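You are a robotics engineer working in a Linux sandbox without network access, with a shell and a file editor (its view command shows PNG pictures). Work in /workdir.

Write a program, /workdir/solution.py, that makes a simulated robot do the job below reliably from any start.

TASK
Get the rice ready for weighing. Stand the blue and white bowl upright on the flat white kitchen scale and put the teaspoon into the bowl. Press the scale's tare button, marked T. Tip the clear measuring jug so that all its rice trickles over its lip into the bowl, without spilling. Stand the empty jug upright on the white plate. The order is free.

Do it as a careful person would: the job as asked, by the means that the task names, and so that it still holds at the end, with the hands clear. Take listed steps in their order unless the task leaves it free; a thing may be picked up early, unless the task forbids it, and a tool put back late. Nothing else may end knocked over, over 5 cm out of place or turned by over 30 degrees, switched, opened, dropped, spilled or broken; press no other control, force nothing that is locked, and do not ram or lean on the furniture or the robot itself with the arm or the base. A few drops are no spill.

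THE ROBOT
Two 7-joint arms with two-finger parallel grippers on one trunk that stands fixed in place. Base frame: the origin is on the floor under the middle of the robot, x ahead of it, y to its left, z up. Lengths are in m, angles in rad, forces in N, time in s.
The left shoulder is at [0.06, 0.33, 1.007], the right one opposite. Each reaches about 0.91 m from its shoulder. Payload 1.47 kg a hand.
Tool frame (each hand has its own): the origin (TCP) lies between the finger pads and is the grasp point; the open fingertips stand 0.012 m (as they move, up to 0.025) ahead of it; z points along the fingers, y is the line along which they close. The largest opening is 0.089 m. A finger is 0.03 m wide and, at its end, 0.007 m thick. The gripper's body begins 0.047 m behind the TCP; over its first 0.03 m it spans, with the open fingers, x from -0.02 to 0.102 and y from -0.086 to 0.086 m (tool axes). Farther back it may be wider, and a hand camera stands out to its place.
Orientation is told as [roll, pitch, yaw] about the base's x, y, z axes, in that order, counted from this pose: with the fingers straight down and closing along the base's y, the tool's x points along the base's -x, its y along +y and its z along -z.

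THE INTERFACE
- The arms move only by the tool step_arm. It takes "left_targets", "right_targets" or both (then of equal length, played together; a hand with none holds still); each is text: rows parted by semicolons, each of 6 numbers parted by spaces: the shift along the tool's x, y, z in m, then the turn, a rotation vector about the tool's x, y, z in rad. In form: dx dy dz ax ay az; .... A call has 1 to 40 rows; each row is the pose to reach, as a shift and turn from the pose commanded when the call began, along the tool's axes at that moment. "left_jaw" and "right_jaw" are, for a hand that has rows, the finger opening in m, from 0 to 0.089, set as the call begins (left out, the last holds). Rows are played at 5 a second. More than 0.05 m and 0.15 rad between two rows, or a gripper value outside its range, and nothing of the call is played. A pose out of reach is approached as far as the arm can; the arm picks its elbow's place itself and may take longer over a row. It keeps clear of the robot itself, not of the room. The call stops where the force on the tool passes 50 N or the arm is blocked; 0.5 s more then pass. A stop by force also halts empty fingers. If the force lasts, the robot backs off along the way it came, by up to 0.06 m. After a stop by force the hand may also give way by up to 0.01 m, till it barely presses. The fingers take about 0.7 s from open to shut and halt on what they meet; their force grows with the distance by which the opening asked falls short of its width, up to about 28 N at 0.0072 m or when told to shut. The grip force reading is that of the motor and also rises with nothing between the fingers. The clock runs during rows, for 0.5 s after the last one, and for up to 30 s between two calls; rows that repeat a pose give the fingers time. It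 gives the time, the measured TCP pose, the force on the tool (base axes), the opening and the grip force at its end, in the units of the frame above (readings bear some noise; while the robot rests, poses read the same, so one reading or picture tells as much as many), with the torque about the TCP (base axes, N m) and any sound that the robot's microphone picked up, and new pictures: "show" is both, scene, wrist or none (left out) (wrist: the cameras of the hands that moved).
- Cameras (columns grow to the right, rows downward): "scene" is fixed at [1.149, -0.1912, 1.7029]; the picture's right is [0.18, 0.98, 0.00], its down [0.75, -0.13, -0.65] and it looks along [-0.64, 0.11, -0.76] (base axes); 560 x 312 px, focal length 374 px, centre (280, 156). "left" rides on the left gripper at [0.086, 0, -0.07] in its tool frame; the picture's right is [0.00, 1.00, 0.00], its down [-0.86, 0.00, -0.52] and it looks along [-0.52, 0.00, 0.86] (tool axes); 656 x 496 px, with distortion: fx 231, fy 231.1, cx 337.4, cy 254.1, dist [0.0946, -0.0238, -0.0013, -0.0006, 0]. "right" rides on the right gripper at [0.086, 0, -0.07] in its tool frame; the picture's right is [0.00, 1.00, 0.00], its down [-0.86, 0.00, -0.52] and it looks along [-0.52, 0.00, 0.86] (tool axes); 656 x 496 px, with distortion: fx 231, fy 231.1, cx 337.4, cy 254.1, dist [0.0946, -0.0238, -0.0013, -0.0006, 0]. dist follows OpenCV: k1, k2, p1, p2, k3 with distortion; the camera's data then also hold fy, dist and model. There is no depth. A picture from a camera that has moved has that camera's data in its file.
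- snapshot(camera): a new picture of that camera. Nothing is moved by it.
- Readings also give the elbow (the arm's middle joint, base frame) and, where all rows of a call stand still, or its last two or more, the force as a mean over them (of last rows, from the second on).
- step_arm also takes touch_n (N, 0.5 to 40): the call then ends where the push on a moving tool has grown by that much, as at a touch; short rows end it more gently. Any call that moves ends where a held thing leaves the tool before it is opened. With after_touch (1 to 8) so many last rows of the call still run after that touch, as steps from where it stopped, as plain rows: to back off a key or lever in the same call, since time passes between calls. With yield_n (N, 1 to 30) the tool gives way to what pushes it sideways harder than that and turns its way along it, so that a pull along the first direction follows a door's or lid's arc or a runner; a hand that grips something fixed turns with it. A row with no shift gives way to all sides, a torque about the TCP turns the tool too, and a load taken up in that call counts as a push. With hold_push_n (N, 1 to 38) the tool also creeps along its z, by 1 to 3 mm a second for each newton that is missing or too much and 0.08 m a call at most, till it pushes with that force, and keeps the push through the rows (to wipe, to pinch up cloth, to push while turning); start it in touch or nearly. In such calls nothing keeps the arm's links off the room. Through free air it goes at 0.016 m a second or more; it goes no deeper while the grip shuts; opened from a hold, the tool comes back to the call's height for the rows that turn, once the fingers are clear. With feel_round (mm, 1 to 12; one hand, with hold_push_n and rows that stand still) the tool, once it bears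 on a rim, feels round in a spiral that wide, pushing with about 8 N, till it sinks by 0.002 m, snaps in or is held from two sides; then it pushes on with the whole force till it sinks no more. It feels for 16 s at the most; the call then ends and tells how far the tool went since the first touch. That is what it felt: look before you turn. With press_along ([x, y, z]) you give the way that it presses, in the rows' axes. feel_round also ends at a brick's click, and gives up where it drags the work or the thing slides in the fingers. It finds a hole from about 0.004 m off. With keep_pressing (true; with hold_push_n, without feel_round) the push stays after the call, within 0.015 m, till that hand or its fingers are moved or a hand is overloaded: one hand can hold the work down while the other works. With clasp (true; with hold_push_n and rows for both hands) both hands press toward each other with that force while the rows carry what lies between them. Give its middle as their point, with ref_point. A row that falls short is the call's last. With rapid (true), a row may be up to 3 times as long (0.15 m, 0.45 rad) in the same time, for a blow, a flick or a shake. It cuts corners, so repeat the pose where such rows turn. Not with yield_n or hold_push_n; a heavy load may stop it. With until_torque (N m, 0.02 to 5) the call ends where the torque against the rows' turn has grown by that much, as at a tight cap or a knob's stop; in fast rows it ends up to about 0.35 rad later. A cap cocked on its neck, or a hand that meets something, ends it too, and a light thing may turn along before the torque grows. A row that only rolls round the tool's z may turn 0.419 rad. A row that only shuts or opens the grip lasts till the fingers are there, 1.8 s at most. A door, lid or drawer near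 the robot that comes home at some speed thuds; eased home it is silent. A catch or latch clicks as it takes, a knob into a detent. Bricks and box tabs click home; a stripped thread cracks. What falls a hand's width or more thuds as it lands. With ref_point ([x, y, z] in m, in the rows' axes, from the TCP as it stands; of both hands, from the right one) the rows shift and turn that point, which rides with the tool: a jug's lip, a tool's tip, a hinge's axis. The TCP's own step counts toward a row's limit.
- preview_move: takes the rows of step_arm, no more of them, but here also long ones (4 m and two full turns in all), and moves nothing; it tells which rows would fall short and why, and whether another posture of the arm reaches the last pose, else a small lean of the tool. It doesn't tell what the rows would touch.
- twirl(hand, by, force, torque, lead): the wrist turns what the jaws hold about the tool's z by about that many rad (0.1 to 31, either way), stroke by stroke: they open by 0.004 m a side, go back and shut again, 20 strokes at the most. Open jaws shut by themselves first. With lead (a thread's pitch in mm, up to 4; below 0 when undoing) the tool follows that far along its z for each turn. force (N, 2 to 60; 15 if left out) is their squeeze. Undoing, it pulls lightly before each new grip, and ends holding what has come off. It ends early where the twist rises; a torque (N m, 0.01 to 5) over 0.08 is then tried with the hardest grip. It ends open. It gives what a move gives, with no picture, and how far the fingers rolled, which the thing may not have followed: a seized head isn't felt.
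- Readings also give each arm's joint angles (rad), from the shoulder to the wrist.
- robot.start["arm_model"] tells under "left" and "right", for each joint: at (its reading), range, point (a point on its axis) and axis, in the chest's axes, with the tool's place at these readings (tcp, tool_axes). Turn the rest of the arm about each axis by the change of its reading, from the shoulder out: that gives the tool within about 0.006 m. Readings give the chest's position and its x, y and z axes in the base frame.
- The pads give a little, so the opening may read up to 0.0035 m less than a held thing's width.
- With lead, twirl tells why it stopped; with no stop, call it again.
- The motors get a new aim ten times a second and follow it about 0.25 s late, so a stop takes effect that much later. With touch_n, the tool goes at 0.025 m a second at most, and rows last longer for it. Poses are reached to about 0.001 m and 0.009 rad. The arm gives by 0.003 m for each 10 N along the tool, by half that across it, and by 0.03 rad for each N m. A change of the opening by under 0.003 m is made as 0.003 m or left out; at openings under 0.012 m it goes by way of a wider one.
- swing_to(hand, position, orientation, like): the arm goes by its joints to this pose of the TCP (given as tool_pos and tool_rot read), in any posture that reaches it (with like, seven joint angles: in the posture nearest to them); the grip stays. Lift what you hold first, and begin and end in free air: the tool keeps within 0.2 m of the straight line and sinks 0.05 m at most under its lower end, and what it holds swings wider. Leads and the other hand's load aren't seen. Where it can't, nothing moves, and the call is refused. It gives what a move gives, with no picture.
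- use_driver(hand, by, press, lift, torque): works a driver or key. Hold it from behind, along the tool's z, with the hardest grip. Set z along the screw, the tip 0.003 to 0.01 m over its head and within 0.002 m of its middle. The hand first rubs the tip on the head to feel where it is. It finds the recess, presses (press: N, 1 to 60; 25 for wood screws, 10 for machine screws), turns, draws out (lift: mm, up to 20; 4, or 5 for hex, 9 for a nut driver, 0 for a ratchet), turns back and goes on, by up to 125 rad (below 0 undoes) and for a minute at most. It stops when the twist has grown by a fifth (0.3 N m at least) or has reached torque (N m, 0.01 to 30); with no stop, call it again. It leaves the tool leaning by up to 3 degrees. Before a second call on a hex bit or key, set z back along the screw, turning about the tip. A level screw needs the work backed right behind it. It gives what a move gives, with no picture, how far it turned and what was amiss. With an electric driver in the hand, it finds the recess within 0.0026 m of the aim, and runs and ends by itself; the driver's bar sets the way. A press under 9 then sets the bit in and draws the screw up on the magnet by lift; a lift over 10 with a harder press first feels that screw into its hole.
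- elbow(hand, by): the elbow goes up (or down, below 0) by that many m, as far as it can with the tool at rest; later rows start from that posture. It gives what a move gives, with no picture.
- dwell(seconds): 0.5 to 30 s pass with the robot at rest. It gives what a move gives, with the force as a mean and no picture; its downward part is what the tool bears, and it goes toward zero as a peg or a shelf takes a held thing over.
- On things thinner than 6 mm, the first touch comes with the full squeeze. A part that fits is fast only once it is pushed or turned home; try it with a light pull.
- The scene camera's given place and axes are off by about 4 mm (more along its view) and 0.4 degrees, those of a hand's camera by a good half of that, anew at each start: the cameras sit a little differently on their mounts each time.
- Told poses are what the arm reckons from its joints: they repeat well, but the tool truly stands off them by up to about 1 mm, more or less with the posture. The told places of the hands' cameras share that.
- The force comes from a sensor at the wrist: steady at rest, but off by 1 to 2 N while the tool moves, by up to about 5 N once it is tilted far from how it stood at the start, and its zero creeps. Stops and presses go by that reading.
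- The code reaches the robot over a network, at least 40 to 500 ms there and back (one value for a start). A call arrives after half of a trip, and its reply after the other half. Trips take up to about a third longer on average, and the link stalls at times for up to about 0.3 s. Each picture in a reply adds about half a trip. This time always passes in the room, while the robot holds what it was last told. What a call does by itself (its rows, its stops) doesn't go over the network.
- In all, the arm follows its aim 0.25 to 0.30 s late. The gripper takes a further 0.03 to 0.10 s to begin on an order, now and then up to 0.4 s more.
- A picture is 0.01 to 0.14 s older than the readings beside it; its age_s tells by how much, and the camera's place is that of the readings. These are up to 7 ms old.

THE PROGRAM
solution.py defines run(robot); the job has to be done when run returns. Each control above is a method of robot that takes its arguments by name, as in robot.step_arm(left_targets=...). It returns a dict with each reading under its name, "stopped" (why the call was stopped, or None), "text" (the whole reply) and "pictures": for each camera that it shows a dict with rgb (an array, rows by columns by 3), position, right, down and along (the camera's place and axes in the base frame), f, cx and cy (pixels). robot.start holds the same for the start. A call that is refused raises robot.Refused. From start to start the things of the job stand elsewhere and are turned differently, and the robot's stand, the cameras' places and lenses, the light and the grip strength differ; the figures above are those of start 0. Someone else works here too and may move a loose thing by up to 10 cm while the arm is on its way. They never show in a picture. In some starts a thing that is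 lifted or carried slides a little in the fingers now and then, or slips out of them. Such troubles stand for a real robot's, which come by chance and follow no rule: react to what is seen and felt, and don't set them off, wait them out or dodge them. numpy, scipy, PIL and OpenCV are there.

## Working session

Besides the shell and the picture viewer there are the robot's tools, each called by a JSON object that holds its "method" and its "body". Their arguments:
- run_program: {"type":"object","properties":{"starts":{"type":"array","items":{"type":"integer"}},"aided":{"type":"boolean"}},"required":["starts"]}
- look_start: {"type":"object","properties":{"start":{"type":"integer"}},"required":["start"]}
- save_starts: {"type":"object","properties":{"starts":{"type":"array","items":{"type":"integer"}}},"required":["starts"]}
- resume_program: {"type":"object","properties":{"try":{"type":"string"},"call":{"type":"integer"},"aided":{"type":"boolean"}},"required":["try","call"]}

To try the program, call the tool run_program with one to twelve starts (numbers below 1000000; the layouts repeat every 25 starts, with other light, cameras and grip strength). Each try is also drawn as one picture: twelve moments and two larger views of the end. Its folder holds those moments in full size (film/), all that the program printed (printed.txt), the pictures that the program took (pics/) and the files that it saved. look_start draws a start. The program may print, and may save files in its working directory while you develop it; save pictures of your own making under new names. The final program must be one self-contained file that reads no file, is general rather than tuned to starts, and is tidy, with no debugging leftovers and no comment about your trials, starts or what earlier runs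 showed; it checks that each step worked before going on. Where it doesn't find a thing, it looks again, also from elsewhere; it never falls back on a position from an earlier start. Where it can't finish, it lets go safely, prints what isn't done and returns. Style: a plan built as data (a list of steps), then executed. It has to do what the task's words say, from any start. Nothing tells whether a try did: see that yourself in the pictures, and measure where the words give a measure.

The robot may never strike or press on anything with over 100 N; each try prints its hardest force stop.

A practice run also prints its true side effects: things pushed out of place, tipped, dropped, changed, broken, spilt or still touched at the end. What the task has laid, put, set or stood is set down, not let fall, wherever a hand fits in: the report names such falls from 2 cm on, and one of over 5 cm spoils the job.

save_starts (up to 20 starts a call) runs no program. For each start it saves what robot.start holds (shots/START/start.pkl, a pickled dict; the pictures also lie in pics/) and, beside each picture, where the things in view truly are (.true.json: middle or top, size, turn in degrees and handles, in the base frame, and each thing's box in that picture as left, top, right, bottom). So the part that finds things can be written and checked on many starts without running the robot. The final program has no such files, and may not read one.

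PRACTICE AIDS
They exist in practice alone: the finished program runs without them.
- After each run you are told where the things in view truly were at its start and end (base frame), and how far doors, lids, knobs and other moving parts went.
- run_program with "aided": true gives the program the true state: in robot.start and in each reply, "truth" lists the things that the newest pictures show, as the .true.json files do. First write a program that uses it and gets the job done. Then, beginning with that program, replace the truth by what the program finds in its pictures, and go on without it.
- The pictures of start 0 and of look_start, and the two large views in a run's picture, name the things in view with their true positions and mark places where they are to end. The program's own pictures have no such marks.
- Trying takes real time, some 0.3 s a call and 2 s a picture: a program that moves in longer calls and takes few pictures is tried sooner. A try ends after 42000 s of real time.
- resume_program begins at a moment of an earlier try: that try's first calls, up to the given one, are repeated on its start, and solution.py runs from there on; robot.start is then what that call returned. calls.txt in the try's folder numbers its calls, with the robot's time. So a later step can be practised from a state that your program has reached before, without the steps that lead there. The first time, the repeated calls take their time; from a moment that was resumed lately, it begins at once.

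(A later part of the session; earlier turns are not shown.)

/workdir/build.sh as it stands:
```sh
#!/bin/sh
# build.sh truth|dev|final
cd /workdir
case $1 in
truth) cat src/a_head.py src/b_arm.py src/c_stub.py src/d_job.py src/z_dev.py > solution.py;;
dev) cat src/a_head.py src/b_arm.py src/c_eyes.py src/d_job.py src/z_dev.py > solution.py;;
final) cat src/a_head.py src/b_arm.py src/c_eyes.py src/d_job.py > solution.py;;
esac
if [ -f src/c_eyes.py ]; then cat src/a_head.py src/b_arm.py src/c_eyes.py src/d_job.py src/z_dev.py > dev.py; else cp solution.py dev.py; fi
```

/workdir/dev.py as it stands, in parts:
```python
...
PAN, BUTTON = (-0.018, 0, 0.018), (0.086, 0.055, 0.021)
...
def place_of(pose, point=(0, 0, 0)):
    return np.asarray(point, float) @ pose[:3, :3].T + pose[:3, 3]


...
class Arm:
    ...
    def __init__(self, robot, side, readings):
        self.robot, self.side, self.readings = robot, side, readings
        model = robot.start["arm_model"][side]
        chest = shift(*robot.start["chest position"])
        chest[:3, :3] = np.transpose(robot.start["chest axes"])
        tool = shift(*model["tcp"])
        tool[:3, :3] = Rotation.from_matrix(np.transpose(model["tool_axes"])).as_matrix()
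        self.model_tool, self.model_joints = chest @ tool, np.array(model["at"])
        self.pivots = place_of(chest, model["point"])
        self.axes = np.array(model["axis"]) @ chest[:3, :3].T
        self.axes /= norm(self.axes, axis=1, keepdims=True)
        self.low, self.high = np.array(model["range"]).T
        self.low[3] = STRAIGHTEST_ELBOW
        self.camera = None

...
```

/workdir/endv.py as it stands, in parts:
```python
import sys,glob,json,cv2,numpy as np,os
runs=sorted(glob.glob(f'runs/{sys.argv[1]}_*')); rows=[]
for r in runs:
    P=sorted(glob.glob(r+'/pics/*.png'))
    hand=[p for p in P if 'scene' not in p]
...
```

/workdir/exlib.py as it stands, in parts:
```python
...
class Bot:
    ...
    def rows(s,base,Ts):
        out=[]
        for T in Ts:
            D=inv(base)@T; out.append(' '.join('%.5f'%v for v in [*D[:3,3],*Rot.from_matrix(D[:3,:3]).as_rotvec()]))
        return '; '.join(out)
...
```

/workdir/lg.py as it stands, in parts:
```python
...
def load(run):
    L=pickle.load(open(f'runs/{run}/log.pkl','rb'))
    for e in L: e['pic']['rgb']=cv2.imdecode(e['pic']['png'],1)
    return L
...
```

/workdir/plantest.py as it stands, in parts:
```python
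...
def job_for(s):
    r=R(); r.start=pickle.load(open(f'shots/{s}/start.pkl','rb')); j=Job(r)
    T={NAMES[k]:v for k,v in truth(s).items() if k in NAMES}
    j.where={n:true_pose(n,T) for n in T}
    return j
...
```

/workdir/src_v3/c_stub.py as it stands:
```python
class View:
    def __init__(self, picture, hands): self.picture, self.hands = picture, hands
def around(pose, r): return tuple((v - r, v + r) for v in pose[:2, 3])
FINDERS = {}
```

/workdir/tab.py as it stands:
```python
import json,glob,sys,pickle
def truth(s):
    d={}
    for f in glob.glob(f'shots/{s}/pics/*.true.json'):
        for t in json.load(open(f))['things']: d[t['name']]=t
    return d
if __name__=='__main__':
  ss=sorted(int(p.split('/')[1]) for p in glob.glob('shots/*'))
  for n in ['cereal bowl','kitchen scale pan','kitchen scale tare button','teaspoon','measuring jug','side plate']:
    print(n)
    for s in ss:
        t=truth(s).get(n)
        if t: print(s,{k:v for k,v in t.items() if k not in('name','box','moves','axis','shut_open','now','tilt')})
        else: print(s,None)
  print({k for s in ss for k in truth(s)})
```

View /workdir/v/a.png

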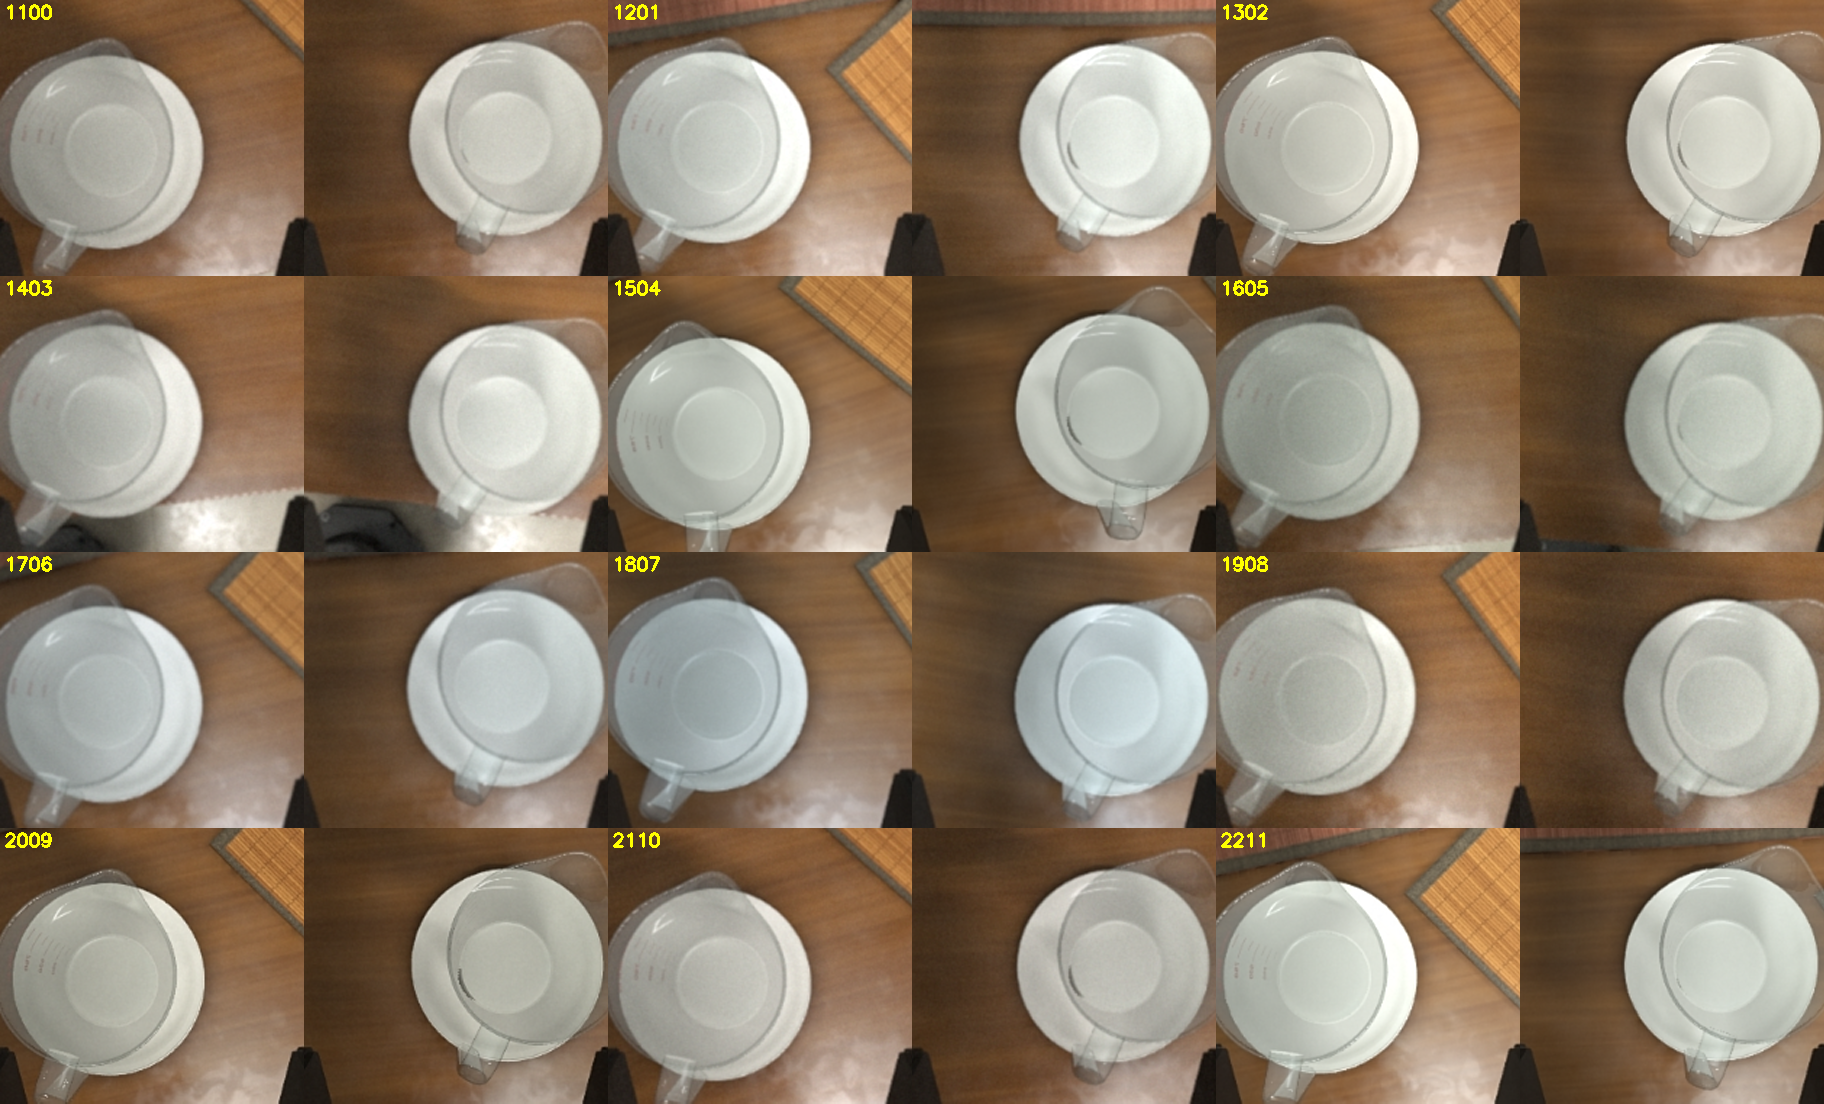

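```bash
cd /workdir && cat runs/016_start1100/pics/$(ls runs/016_start1100/pics | grep left.json | tail -1); echo; ls runs/016_start1100/ runs/016_start1100/film; cat > disp.py <<'E'
import sys,glob,json,cv2,numpy as np,os,re
from plantest import job_for
from dev import *
runs=sorted(glob.glob(f'runs/{sys.argv[1]}_*'),key=lambda r:int(r.split('start')[1])); rows=[]
def warp(p,S,x0,x1,y0,y1,z,res):
    im=cv2.imread(p); j=json.load(open(p[:-4]+'.json'))
    u,v=np.meshgrid(np.arange(y0,y1,res),np.arange(x0,x1,res))
    P=place_of(S,np.dstack([v,u,0*u+z]).reshape(-1,3))
    A=np.array([j['right'],j['down'],j['along']]); c=(P-j['position'])@A.T
    K=np.array([[j['f'],0,j['cx']],[0,j.get('fy',j['f']),j['cy']],[0,0,1]])
    q=cv2.projectPoints(c,np.zeros(3),np.zeros(3),K,np.array(j.get('dist',np.zeros(5))))[0].reshape(*u.shape,2).astype('f')
    return cv2.remap(im,q[...,0],q[...,1],cv2.INTER_CUBIC),j
for r in runs:
    s=int(r.split('start')[1]); S=job_for(s%25).where['scale']
    P=sorted([p for p in glob.glob(r+'/pics/*.png') if 'scene' not in p],key=lambda p:int(os.path.basename(p).split('_')[0]))
    best=[]
    for p in P:
        j=json.load(open(p[:-4]+'.json')); D=place_of(S,(.086,-.005,.018)); d=np.array(j['position'])-D
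        # where the ray to the display passes the rim's height
        t=D+d*(0.068/d[2]); vis=norm(t[:2]-place_of(S,PAN)[:2])-0.075
        best.append((p,vis,norm(d),-d@np.array(j['along'])/norm(d)))
    close=min(best,key=lambda b:b[2]); i=best.index(close)
    last=max([b for b in best[-8:] if b[3]>.5],key=lambda b:min(b[1],.02)-.02*b[2])
    a=warp(close[0],S,.055,.12,-.055,.075,.018,.0006)[0]; b=warp(last[0],S,.055,.12,-.055,.075,.018,.0006)[0]
    c=warp(P[-2],S,-.14,.12,-.13,.13,.06,.0012)[0]
    t=np.hstack([cv2.resize(np.vstack([a,b]),(217,217)),cv2.resize(c,(217,217))]); cv2.putText(t,str(s),(222,16),0,.55,(0,255,255),2); rows.append(t)
while len(rows)%4: rows.append(rows[0]*0)
cv2.imwrite('v/a.png',np.vstack([np.hstack(rows[i:i+4]) for i in range(0,len(rows),4)]))
E
./build.sh dev; cp final_v1.py solution.py; python3 disp.py 016
```

```text
{"position": [0.4423, 0.3694, 1.2297], "right": [-0.0004, -1.0, 0.0004], "down": [-1.0, 0.0004, -0.0004], "along": [0.0004, -0.0004, -1.0], "f": 231.0, "cx": 337.4, "cy": 254.1, "fy": 231.1, "dist": [0.0946, -0.0238, -0.0013, -0.0006, 0], "model": "radial", "age_s": 0.112}
runs/016_start1100/:
calls.txt
film
film.png
pics
printed.txt
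solution.py

runs/016_start1100/film:
00_0s.png
01_22s.png
02_43s.png
03_60s.png
04_72s.png
05_95s.png
06_117s.png
07_138s.png
08_159s.png
09_188s.png
10_231s.png
11_256s.png
```

View /workdir/v/a.png

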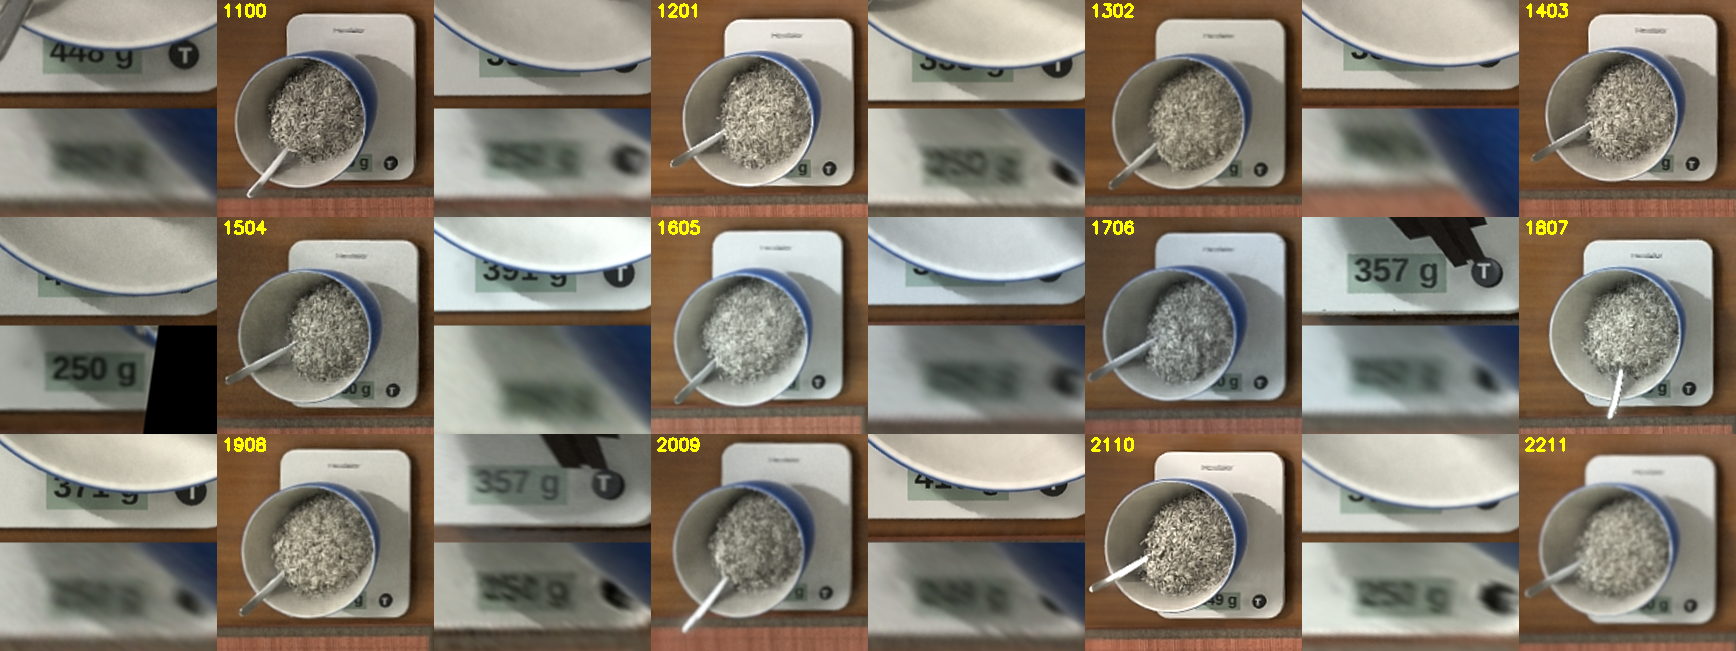

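```bash
cd /workdir && ./build.sh dev
```

```text
(no output)
```

{"method": "run_program", "body": {"starts": [2009,1706,2110,1403], "aided": true}}

```text
start 2009: the program ran to its end; ended at 222 s after 146 calls; force stops 0; side effects: none; picture: runs/017_start2009/film.png
truly, at the start (base frame, m): cereal bowl middle [0.654, 0.281, 0.794], turned 68.0 degrees; kitchen scale pan top [0.702, 0.02, 0.778], turned 90.0 degrees; teaspoon middle [0.547, -0.026, 0.767], turned 105.0 degrees; kitchen scale tare button middle [0.806, 0.075, 0.779], slid to -0.0 (shut 0.0, open 0.002); measuring jug middle [0.716, -0.171, 0.832], turned 23.0 degrees; side plate middle [0.676, -0.425, 0.77], turned -117.0 degrees
truly, at the end (base frame, m): cereal bowl middle [0.704, 0.02, 0.812], turned 47.0 degrees; kitchen scale pan top [0.702, 0.02, 0.778], turned 90.0 degrees; teaspoon middle [0.723, 0.001, 0.825], turned 135.0 degrees; kitchen scale tare button middle [0.806, 0.075, 0.779], slid to -0.0 (shut 0.0, open 0.002); measuring jug middle [0.66, -0.419, 0.839], turned 150.0 degrees; side plate middle [0.676, -0.425, 0.77], turned -117.0 degrees
truly, parts that move: kitchen scale tare button slides from 0 (shut) to 2 (open) mm: -0 at the start, -0 to 2 on the way, -0 at the end

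start 1706: the program ran to its end; ended at 244 s after 162 calls; force stops 0; side effects: none; picture: runs/017_start1706/film.png
truly, at the start (base frame, m): cereal bowl middle [0.572, 0.206, 0.794], turned -178.0 degrees; kitchen scale pan top [0.652, 0.02, 0.778], turned 90.0 degrees; teaspoon middle [0.449, 0.201, 0.767], turned -103.0 degrees; kitchen scale tare button middle [0.756, 0.075, 0.779], slid to -0.0 (shut 0.0, open 0.002); measuring jug middle [0.588, -0.186, 0.832], turned -9.0 degrees; side plate middle [0.652, -0.428, 0.77], turned -95.0 degrees
truly, at the end (base frame, m): cereal bowl middle [0.655, 0.018, 0.812], turned 169.0 degrees; kitchen scale pan top [0.652, 0.02, 0.778], turned 90.0 degrees; teaspoon middle [0.665, -0.006, 0.825], turned 123.0 degrees; kitchen scale tare button middle [0.756, 0.075, 0.779], slid to -0.0 (shut 0.0, open 0.002); measuring jug middle [0.64, -0.426, 0.839], turned 147.0 degrees; side plate middle [0.652, -0.428, 0.77], turned -95.0 degrees
truly, parts that move: kitchen scale tare button slides from 0 (shut) to 2 (open) mm: -0 at the start, -0 to 1.9 on the way, -0 at the end
put the teaspoon into the bowl: the spoon is not in the fingers

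start 2110: the program ran to its end; ended at 274 s after 179 calls; force stops 0; side effects: none; picture: runs/017_start2110/film.png
truly, at the start (base frame, m): cereal bowl middle [0.544, 0.388, 0.794], turned -86.0 degrees; kitchen scale pan top [0.602, 0.02, 0.778], turned 90.0 degrees; teaspoon middle [0.413, 0.016, 0.767], turned 156.0 degrees; kitchen scale tare button middle [0.706, 0.075, 0.779], slid to -0.0 (shut 0.0, open 0.002); measuring jug middle [0.514, -0.22, 0.832], turned 1.0 degrees; side plate middle [0.544, -0.417, 0.77], turned -171.0 degrees
truly, at the end (base frame, m): cereal bowl middle [0.604, 0.02, 0.812], turned -125.0 degrees; kitchen scale pan top [0.602, 0.02, 0.778], turned 90.0 degrees; teaspoon middle [0.611, -0.008, 0.825], turned 124.0 degrees; kitchen scale tare button middle [0.706, 0.075, 0.779], slid to -0.0 (shut 0.0, open 0.002); measuring jug middle [0.532, -0.413, 0.839], turned 147.0 degrees; side plate middle [0.544, -0.417, 0.77], turned -171.0 degrees
truly, parts that move: kitchen scale tare button slides from 0 (shut) to 2 (open) mm: -0 at the start, -0 to 2 on the way, -0 at the end
put the teaspoon into the bowl: stopped in row 5 (left hand): the held thing left the tool; the commanded pose is now the measured one
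put the teaspoon into the bowl: stopped in row 6 (left hand): the held thing left the tool; the commanded pose is now the measured one

start 1403: the program ran to its end; ended at 226 s after 146 calls; force stops 0; side effects: none; picture: runs/017_start1403/film.png
truly, at the start (base frame, m): cereal bowl middle [0.598, 0.45, 0.794], turned 167.0 degrees; kitchen scale pan top [0.652, 0.07, 0.778], turned 90.0 degrees; teaspoon middle [0.492, -0.004, 0.767], turned -81.0 degrees; kitchen scale tare button middle [0.756, 0.125, 0.779], slid to -0.0 (shut 0.0, open 0.002); measuring jug middle [0.698, -0.131, 0.832], turned 7.0 degrees; side plate middle [0.504, -0.335, 0.77], turned -98.0 degrees
truly, at the end (base frame, m): cereal bowl middle [0.655, 0.069, 0.812], turned 131.0 degrees; kitchen scale pan top [0.652, 0.07, 0.778], turned 90.0 degrees; teaspoon middle [0.666, 0.046, 0.824], turned 120.0 degrees; kitchen scale tare button middle [0.756, 0.125, 0.779], slid to -0.0 (shut 0.0, open 0.002); measuring jug middle [0.488, -0.33, 0.839], turned 160.0 degrees; side plate middle [0.504, -0.335, 0.77], turned -98.0 degrees
truly, parts that move: kitchen scale tare button slides from 0 (shut) to 2 (open) mm: -0 at the start, -0 to 1.8 on the way, -0 at the end
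```

```bash
cd /workdir && for r in 017_start2110 017_start1706 017_start2009; do echo == $r; grep -E "move_spoon/(take|set_on)|^##|recover|match spoon" runs/$r/trace.txt | grep -v "pic " | sed -E 's/ m\[[^]]*\]//; s/; the commanded pose[^]]*\]/]/; s/ q\[[^]]*\]//; s/move_spoon\///' | cut -c1-250; done
```

```text
== 017_start2110
   match spoon 0.53 [0.5, 0.5, 0.64, 0.56] cpu 2.1 at [0.417 0.017 0.76 ] 157 ERR [4. 1. 0.] 0.8
   match spoon 0.61 [0.56, 0.62, 0.73, 0.72] cpu 2.0 at [0.416 0.014 0.76 ] 154 ERR [ 3. -2.  0.] -1.6
   match spoon 0.61 [0.53, 0.64, 0.78, 0.77] cpu 0.3 at [0.412 0.018 0.76 ] 156 ERR [-0.5  1.5  0. ] 0.5
65.3 l take/approach/travel/swing p[0.4113, 0.0183, 1.0198] f[0.1, -0.1, 0.0] g0.0887  
   match spoon 0.57 [0.48, 0.54, 0.81, 0.81] cpu 0.0 at [0.417 0.016 0.76 ] 156 ERR [4. 0. 0.] -0.3
   match spoon 0.57 [0.49, 0.51, 0.81, 0.81] cpu 0.0 at [0.418 0.016 0.76 ] 156 ERR [4.5 0.  0. ] 0.1
69.3 l take/approach/move p[0.415, 0.0177, 0.8453] f[0.1, -0.3, 0.1] g0.0276  
   match spoon 0.62 [0.55, 0.58, 0.83, 0.79] cpu 0.0 at [0.41  0.018 0.76 ] 156 ERR [-2.5  1.5  0. ] -0.3
   match spoon 0.62 [0.55, 0.59, 0.83, 0.79] cpu 0.0 at [0.41  0.018 0.76 ] 156 ERR [-2.5  1.5  0. ] -0.3
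73.5 l take/feel p[0.4082, 0.0178, 0.7856] f[0.2, -0.2, 0.1] g0.0276  
74.9 l take/set_jaw p[0.4097, 0.0184, 0.7858] f[0.2, -0.1, 0.3] g0.0065  spoon [0.413, 0.017, 0.767] y156.0 t2 inhand [ 0.004 -0.     0.019]
76.6 l set_on/bring/carry/move p[0.4085, 0.0181, 0.8113] f[0.3, -0.2, 0.1] g0.0 ['stopped in row 5 (left hand): the held thing left the tool] spoon [0.414, 0.013, 0.767] y155.0 t13 inhand [0.007 0.002 0.044]
## put the teaspoon into the bowl: stopped in row 5 (left hand): the held thing left the tool; the commanded pose is now the measured one
78.0 l recover/let_go/set_jaw p[0.4085, 0.018, 0.8115] f[0.0, -0.2, 0.1] g0.0279  
79.9 l recover/let_go/move p[0.4093, 0.0179, 0.8713] f[0.3, -0.2, -0.1] g0.0279  
   match spoon 0.62 [0.55, 0.65, 0.78, 0.74] cpu 0.2 at [0.415 0.014 0.76 ] 156 ERR [0.7 1.3 0. ] 0.6
88.0 l take/approach/travel/swing p[0.4134, 0.0145, 1.02] f[0.2, -0.2, 0.3] g0.0887  
   match spoon 0.57 [0.49, 0.54, 0.79, 0.75] cpu 0.0 at [0.416 0.014 0.76 ] 155 ERR [1.7 0.8 0. ] 0.2
91.8 l take/approach/move p[0.4135, 0.0155, 0.8456] f[0.1, 0.0, 0.1] g0.0276  
   match spoon 0.54 [0.5, 0.5, 0.74, 0.63] cpu 0.0 at [0.418 0.013 0.76 ] 154 ERR [ 3.7 -0.2  0. ] -1.0
95.4 l take/feel p[0.4155, 0.0143, 0.7851] f[0.2, 0.0, 0.2] g0.0276  
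97.1 l take/set_jaw p[0.4162, 0.0137, 0.7853] f[0.2, -0.1, 0.4] g0.0068  spoon [0.415, 0.014, 0.767] y154.0 t0 inhand [-0.001  0.     0.018]
98.8 l set_on/bring/carry/move p[0.4158, 0.013, 0.8262] f[0.2, -0.1, 0.2] g0.0 ['stopped in row 6 (left hand): the held thing left the tool] spoon [0.42, 0.013, 0.767] y154.0 t18 inhand [ 0.004 -0.002  0.059]
## put the teaspoon into the bowl: stopped in row 6 (left hand): the held thing left the tool; the commanded pose is now the measured one
100.5 l recover/let_go/set_jaw p[0.4159, 0.0131, 0.8265] f[0.4, 0.1, 0.2] g0.0279  
102.3 l recover/let_go/move p[0.4155, 0.0126, 0.8863] f[0.4, 0.0, 0.1] g0.0279  
   match spoon 0.65 [0.6, 0.75, 0.75, 0.74] cpu 0.2 at [0.421 0.015 0.76 ] 153 ERR [0.6 2.1 0. ] -0.9
109.9 l take/approach/travel/swing p[0.4191, 0.016, 1.02] f[0.4, 0.0, 0.2] g0.0883  
   match spoon 0.64 [0.56, 0.73, 0.8, 0.81] cpu 0.0 at [0.423 0.014 0.76 ] 152 ERR [3.1 1.1 0. ] -1.7
113.7 l take/approach/move p[0.4206, 0.0142, 0.8456] f[0.3, 0.0, 0.4] g0.0276  
   match spoon 0.75 [0.71, 0.82, 0.83] cpu 0.0 at [0.42  0.015 0.76 ] 152 ERR [-0.4  1.6  0. ] -0.0
117.3 l take/feel p[0.4181, 0.0157, 0.7852] f[0.4, 0.0, 0.2] g0.0276  
119.0 l take/set_jaw p[0.418, 0.0157, 0.7857] f[0.3, 0.1, 0.8] g0.0065  
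120.8 l set_on/bring/carry/move p[0.4181, 0.0152, 0.8279] f[0.3, 0.1, -0.3] g0.0065  spoon [0.42, 0.013, 0.809] y155.0 t18 inhand [0.003 0.001 0.019]
124.5 l set_on/bring/carry/move p[0.6121, 0.0103, 0.9269] f[-1.8, -1.5, -1.4] g0.0065  spoon [0.618, -0.001, 0.913] y124.0 t38 inhand [0.003 0.001 0.019]
127.1 l set_on/lower/carry/move p[0.6118, 0.0105, 0.8633] f[-1.6, -1.4, -1.2] g0.0065  spoon [0.617, 0.0, 0.849] y123.0 t38 inhand [0.002 0.001 0.018]
129.1 l set_on/lower/feel p[0.611, 0.0095, 0.839] f[-1.8, -1.3, -1.3] g0.0031 ["stopped in row 7 (left hand): the force on the tool changed by as much as was asked] bowl [0.604, 0.02, 0.812] y-125.0 t0 inhand [-0.025  0.001  0.016] | spoon [0.614, -0
131.5 l set_on/let_go/set_jaw p[0.6118, 0.0089, 0.8397] f[-1.7, -1.3, -1.0] g0.0279  spoon [0.611, -0.009, 0.825] y124.0 t34 FREE
133.4 l set_on/let_go/move p[0.5962, 0.0372, 0.8904] f[-1.6, -1.3, -1.2] g0.0279  
== 017_start1706
   match spoon 0.53 [0.49, 0.5, 0.64, 0.61] cpu 2.0 at [0.45 0.2  0.76] -102 ERR [ 1.5 -0.5  0. ] 1.2
   match spoon 0.66 [0.65, 0.65, 0.71, 0.71] cpu 1.9 at [0.45  0.196 0.76 ] -102 ERR [ 1.5 -5.   0. ] 1.2
   match spoon 0.64 [0.61, 0.61, 0.75, 0.75] cpu 0.2 at [0.45  0.202 0.76 ] -102 ERR [1.  0.5 0. ] 1.2
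60.4 l take/approach/travel/swing p[0.4498, 0.1994, 1.0199] f[0.6, 0.1, -0.4] g0.0887  
   match spoon 0.44 NO [0.34, 0.34, 0.71, 0.73] cpu 0.0 at [0.448 0.201 0.76 ] -102 ERR [-0.5  0.   0. ] 0.8
63.7 l take/approach/move p[0.4496, 0.199, 0.8456] f[0.3, -0.4, -0.2] g0.0275  
   match spoon 0.59 [0.58, 0.58, 0.65, 0.62] cpu 0.0 at [0.448 0.198 0.76 ] -102 ERR [-1.5 -3.   0. ] 0.8
   match spoon 0.61 [0.59, 0.59, 0.67, 0.67] cpu 0.0 at [0.448 0.198 0.76 ] -103 ERR [-0.5 -3.   0. ] 0.0
67.3 l take/feel p[0.4485, 0.1954, 0.7855] f[0.3, -0.1, 0.0] g0.0275  spoon [0.49, 0.172, 0.767] y-99.0 t18 FREE
68.9 l take/set_jaw p[0.4485, 0.1954, 0.7855] f[0.4, -0.4, -0.5] g0.0  
## put the teaspoon into the bowl: the spoon is not in the fingers
70.3 l recover/let_go/set_jaw p[0.4485, 0.1954, 0.7856] f[0.3, -0.2, 0.0] g0.0281  
72.1 l recover/let_go/move p[0.4485, 0.1958, 0.8455] f[0.0, -0.2, -0.4] g0.0281  
   match spoon 0.66 [0.65, 0.64, 0.71, 0.73] cpu 0.3 at [0.49  0.172 0.76 ] -99 ERR [0.4 0.2 0. ] 0.0
81.9 l take/approach/travel/swing p[0.49, 0.1702, 1.0202] f[0.4, -0.2, -0.2] g0.0884  
   match spoon 0.51 [0.45, 0.45, 0.68, 0.71] cpu 0.0 at [0.489 0.172 0.76 ] -100 ERR [-0.6 -0.3  0. ] -1.2
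85.2 l take/approach/move p[0.4893, 0.1699, 0.8454] f[0.3, -0.1, -0.2] g0.0275  
   match spoon 0.66 [0.65, 0.66, 0.67, 0.73] cpu 0.0 at [0.488 0.17  0.76 ] -100 ERR [-1.6 -2.3  0. ] -1.2
88.6 l take/feel p[0.4876, 0.1684, 0.786] f[0.5, -0.2, -0.1] g0.0275  
90.2 l take/set_jaw p[0.4877, 0.1684, 0.786] f[0.4, -0.3, -0.2] g0.0065  
91.9 l set_on/bring/carry/move p[0.4876, 0.1682, 0.8104] f[0.2, -0.2, -0.6] g0.0065  spoon [0.489, 0.172, 0.792] y-98.0 t18 inhand [0.004 0.001 0.018]
97.5 l set_on/bring/carry/move p[0.6616, 0.0071, 0.9257] f[1.5, 0.7, 0.5] g0.0065  spoon [0.668, -0.004, 0.912] y123.0 t37 inhand [0.004 0.    0.018]
99.6 l set_on/lower/carry/move p[0.6597, 0.0063, 0.8634] f[1.7, 0.7, 0.4] g0.0065  spoon [0.666, -0.005, 0.85] y123.0 t37 inhand [0.004 0.    0.018]
101.7 l set_on/lower/feel p[0.6603, 0.0061, 0.8385] f[1.4, 0.8, 0.7] g0.0065 ["stopped in row 7 (left hand): the force on the tool changed by as much as was asked] spoon [0.667, -0.006, 0.825] y123.0 t41 inhand [0.004 0.    0.019]
103.9 l set_on/let_go/set_jaw p[0.6606, 0.0071, 0.8386] f[1.7, 0.6, 0.7] g0.0281  spoon [0.666, -0.006, 0.825] y123.0 t34 FREE
105.7 l set_on/let_go/move p[0.6436, 0.0342, 0.8893] f[1.8, 0.8, 0.6] g0.0281  
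== 017_start2009
   match spoon 0.68 [0.65, 0.65, 0.72, 0.76] cpu 2.4 at [ 0.546 -0.022  0.76 ] 105 ERR [-1.   3.5  0. ] -0.2
   match spoon 0.75 [0.75, 0.75, 0.77, 0.77] cpu 2.2 at [ 0.545 -0.02   0.76 ] 104 ERR [-2.  6.  0.] -0.6
   match spoon 0.70 [0.69, 0.69, 0.72, 0.69] cpu 0.2 at [ 0.546 -0.024  0.76 ] 104 ERR [-1.   2.5  0. ] -0.9
61.5 l take/approach/travel/swing p[0.5461, -0.0214, 1.0196] f[0.1, -0.6, 0.7] g0.0888  
   match spoon 0.72 [0.71, 0.71, 0.77, 0.72] cpu 0.0 at [ 0.546 -0.024  0.76 ] 104 ERR [-1.   2.5  0. ] -0.9
64.6 l take/approach/move p[0.5451, -0.0212, 0.8457] f[-0.3, -0.5, 0.2] g0.028  
   match spoon 0.77 [0.76, 0.75, 0.83, 0.82] cpu 0.0 at [ 0.546 -0.023  0.76 ] 104 ERR [-1.  3.  0.] -0.9
67.9 l take/feel p[0.5458, -0.0209, 0.7859] f[0.0, -0.8, 0.5] g0.028  
69.9 l take/set_jaw p[0.5457, -0.0208, 0.7856] f[-0.1, -0.5, 0.4] g0.0064  spoon [0.547, -0.026, 0.767] y104.0 t2 inhand [0.005 0.    0.019]
71.7 l set_on/bring/carry/move p[0.5456, -0.0213, 0.8289] f[0.2, 0.0, 0.3] g0.0064  spoon [0.547, -0.026, 0.81] y104.0 t2 inhand [ 0.005 -0.     0.019]
74.8 l set_on/bring/carry/move p[0.7133, 0.013, 0.9251] f[0.0, -0.4, -0.5] g0.0064  spoon [0.724, 0.003, 0.912] y135.0 t32 inhand [ 0.006 -0.     0.019]
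76.8 l set_on/lower/carry/move p[0.711, 0.011, 0.8627] f[-0.1, 0.1, -0.6] g0.0064  spoon [0.721, 0.001, 0.85] y135.0 t32 inhand [ 0.005 -0.     0.018]
79.0 l set_on/lower/feel p[0.7121, 0.0116, 0.8385] f[-0.8, 0.3, 0.9] g0.0064 ["stopped in row 7 (left hand): the force on the tool changed by as much as was asked] spoon [0.722, 0.001, 0.826] y135.0 t32 inhand [0.006 0.    0.018]
80.8 l set_on/let_go/set_jaw p[0.7122, 0.0117, 0.8381] f[0.0, -0.2, -0.2] g0.028  spoon [0.723, 0.001, 0.825] y135.0 t34 FREE
82.5 l set_on/let_go/move p[0.6893, 0.034, 0.8883] f[0.0, -0.4, -0.4] g0.028  
```

```bash
cd /workdir && for r in runs/012_* runs/015_*; do echo "$(basename $r) $(grep -E 'move_spoon/(take/set_jaw|set_on/bring)' $r/trace.txt | sed -E 's/.* p\[[^,]*,[^,]*, ([0-9.]*)\].* g([0-9.]+) q\[[^]]*\](.*)/z\1 g\2\3/; s/spoon \[[^]]*\] y[-0-9.]*//; s/inhand//' | tr -s ' ' | tr '\n' '|')"; done | cut -c1-220
```

```text
012_start0 z0.7859 g0.0063 t3 [ 0.005 -0. 0.019]|z0.8108 g0.0063 t3 [0.005 0.001 0.019]|z0.9258 g0.0063 t37 [0.005 0. 0.018]|
012_start10 z0.7859 g0.0065 |z0.8104 g0.0065 t1 [0.005 0.001 0.019]|z0.9266 g0.0065 t34 [0.005 0.002 0.019]|
012_start11 z0.7854 g0.0065 |z0.8292 g0.0065 t0 [0.006 0.001 0.018]|z0.9021 g0.0065 t17 [ 0.006 -0.001 0.019]|z0.9256 g0.0065 t32 [ 0.005 -0.001 0.018]|
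012_start19 z0.7858 g0.0063 |z0.8106 g0.0063 t1 [ 0.005 -0. 0.019]|z0.9267 g0.0063 t32 [ 0.005 -0. 0.019]|
012_start20 z0.7857 g0.0063 |z0.8112 g0.0063 t1 [ 0.004 -0. 0.018]|z0.9268 g0.0063 t32 [ 0.005 -0. 0.018]|
012_start21 z0.7861 g0.0063 t4 [ 0.003 -0.001 0.019]|z0.8101 g0.0063 t4 [ 0.003 -0.002 0.019]|z0.9276 g0.0063 t33 [0.005 0.002 0.019]|z0.9275 g0.0063 t34 [0.006 0.002 0.02 ]|
012_start22 z0.7853 g0.0064 t2 [0.004 0. 0.018]|z0.811 g0.0064 t2 [ 0.003 -0. 0.018]|z0.9257 g0.0064 t32 [0.004 0. 0.018]|
012_start23 z0.7854 g0.0071 t16 [-0.008 -0. 0.018]|z0.9461 g0.0071 t16 [-0.007 0. 0.018]|z0.9322 g0.0071 t37 [-0.006 0.001 0.019]|
012_start24 
012_start6 z0.786 g0.0063 |z0.8105 g0.0063 t1 [0.003 0. 0.019]|z0.9267 g0.0063 t32 [0.003 0. 0.019]|
012_start7 z0.7856 g0.0064 |z0.9451 g0.0064 t3 [-0.004 0. 0.018]|z0.9195 g0.0064 t23 [-0.004 0.001 0.018]|
012_start8 z0.7858 g0.0064 |z0.9458 g0.0064 t1 [0.008 0. 0.019]|z0.9275 g0.0064 t36 [0.007 0. 0.019]|z0.9273 g0.0064 t37 [0.007 0. 0.019]|
015_start24 z0.7857 g0.0068 |z0.8286 g0.0068 t0 [0. 0. 0.019]|z0.9267 g0.0068 t32 [ 0.001 -0.001 0.019]|
015_start26 z0.7859 g0.0065 t2 [ 0.007 -0.001 0.019]|z0.8103 g0.0065 t2 [ 0.007 -0.001 0.019]|z0.9271 g0.0065 t32 [ 0.005 -0.001 0.019]|
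015_start28 z0.7856 g0.0065 t5 [0.004 0. 0.019]|z0.811 g0.0065 t5 [ 0.005 -0. 0.018]|z0.9255 g0.0065 t29 [0.004 0.001 0.019]|z0.926 g0.0065 t32 [0.004 0. 0.019]|
015_start29 z0.7863 g0.0065 t2 [0.005 0.001 0.019]|z0.8103 g0.0065 t2 [0.006 0.001 0.019]|z0.9275 g0.0065 t32 [0.005 0.001 0.019]|
015_start30 z0.7855 g0.0067 t4 [ 0.002 -0. 0.018]|z0.8114 g0.0067 t4 [ 0.001 -0. 0.018]|z0.9264 g0.0067 t33 [ 0.002 -0. 0.018]|
015_start31 z0.7858 g0.0065 t2 [ 0.006 -0. 0.019]|z0.8106 g0.0065 t2 [ 0.006 -0.001 0.019]|z0.9273 g0.0065 t32 [ 0.005 -0. 0.019]|
015_start32 z0.7857 g0.0064 |z0.9459 g0.0064 t0 [-0.005 0.001 0.018]|z0.9187 g0.0064 t22 [-0.005 0. 0.019]|
015_start33 z0.7857 g0.0063 |z0.9467 g0.0063 t1 [0.005 0. 0.019]|z0.9252 g0.0063 t31 [0.005 0. 0.018]|z0.9249 g0.0063 t32 [0.005 0. 0.018]|
015_start34 z0.7862 g0.0065 t6 [0.004 0. 0.019]|z0.8284 g0.0065 t5 [0.005 0. 0.019]|z0.9262 g0.0065 t32 [0.005 0. 0.018]|
015_start35 z0.7857 g0.0064 |z0.8112 g0.0064 t3 [0.004 0. 0.018]|z0.9256 g0.0064 t32 [0.004 0. 0.018]|
015_start36 z0.7854 g0.0065 t7 [0.006 0. 0.018]|z0.8287 g0.0065 t7 [0.006 0. 0.019]|z0.902 g0.0065 t22 [0.006 0.002 0.019]|z0.9264 g0.0065 t33 [0.007 0.001 0.019]|
015_start37 z0.7857 g0.0 t3 [-0.061 -0.004 0.019]|z0.7854 g0.0064 |z0.8106 g0.0064 t1 [ 0.004 -0. 0.019]|z0.9272 g0.0064 t32 [0.005 0. 0.018]|
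```

```bash
cd /workdir && for s in 1403 1706 2009 2110; do echo $s; sed -n 40,66p runs/016_start$s/calls.txt | awk '{printf "%s:%s ",$1,substr($4,1,4)}'; echo; ls runs/016_start$s/pics/*.png | xargs -n1 basename | sort -n | sed -n 18,42p | tr '\n' ' '; echo; done
```

```text
1403
40:snap 41:swin 42:snap 43:snap 44:snap 45:snap 46:step 47:snap 48:step 49:step 50:step 51:step 52:step 53:step 54:swin 55:snap 56:swin 57:snap 58:snap 59:snap 60:snap 61:step 62:snap 63:step 64:step 65:step 66:step 
033_right.png 035_scene.png 036_left.png 037_right.png 044_left.png 047_left.png 049_scene.png 050_left.png 051_right.png 052_left.png 054_left.png 065_left.png 067_scene.png 068_left.png 069_right.png 070_left.png 072_left.png 080_scene.png 081_left.png 082_right.png 085_scene.png 086_left.png 087_right.png 094_left.png 096_scene.png 
1706
40:snap 41:swin 42:snap 43:snap 44:snap 45:snap 46:step 47:snap 48:step 49:step 50:step 51:step 52:step 53:step 54:step 55:swin 56:snap 57:swin 58:snap 59:snap 60:snap 61:snap 62:step 63:snap 64:snap 65:step 66:step 
033_right.png 035_scene.png 036_left.png 037_right.png 044_left.png 047_left.png 049_scene.png 050_left.png 051_right.png 052_left.png 054_left.png 066_left.png 068_scene.png 069_left.png 070_right.png 071_left.png 073_left.png 074_left.png 081_scene.png 082_left.png 083_right.png 086_scene.png 087_left.png 088_right.png 095_left.png 
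2009
40:snap 41:swin 42:snap 43:snap 44:snap 45:snap 46:step 47:snap 48:step 49:step 50:step 51:step 52:step 53:step 54:step 55:step 56:swin 57:snap 58:swin 59:snap 60:snap 61:snap 62:snap 63:step 64:snap 65:step 66:step 
033_right.png 035_scene.png 036_left.png 037_right.png 044_left.png 047_left.png 049_scene.png 050_left.png 051_right.png 052_left.png 054_left.png 067_left.png 070_scene.png 071_left.png 072_right.png 073_left.png 075_left.png 093_right.png 096_scene.png 097_left.png 098_right.png 099_left.png 101_left.png 117_right.png 120_scene.png 
2110
40:snap 41:swin 42:snap 43:snap 44:snap 45:snap 46:snap 47:step 48:snap 49:step 50:step 51:step 52:step 53:step 54:step 55:step 56:step 57:swin 58:snap 59:swin 60:snap 61:snap 62:snap 63:snap 64:step 65:snap 66:step 
033_right.png 035_scene.png 036_left.png 037_right.png 045_left.png 047_left.png 049_scene.png 050_left.png 051_right.png 052_left.png 053_left.png 055_left.png 068_left.png 071_scene.png 072_left.png 073_right.png 074_left.png 076_left.png 083_scene.png 084_left.png 085_right.png 088_scene.png 089_left.png 090_right.png 097_left.png 
```

```bash
cd /workdir && python3 - <<'E'
import cv2,numpy as np
sets={1403:[47,54,65,72],1706:[47,54,66,74],2009:[47,54,67,75],2110:[47,55,68,76]}
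rows=[]
for s,ix in sets.items():
    t=[]
    for i in ix:
        im=cv2.imread(f'runs/016_start{s}/pics/{i:03d}_left.png')[130:420,147:527].copy(); im=cv2.resize(im,None,fx=1.2,fy=1.2); cv2.putText(im,f'{s}:{i}',(4,18),0,.6,(0,255,255),2); t.append(im)
    rows.append(np.hstack(t))
cv2.imwrite('v/a.png',np.vstack(rows))
E
```

```text
(no output)
```

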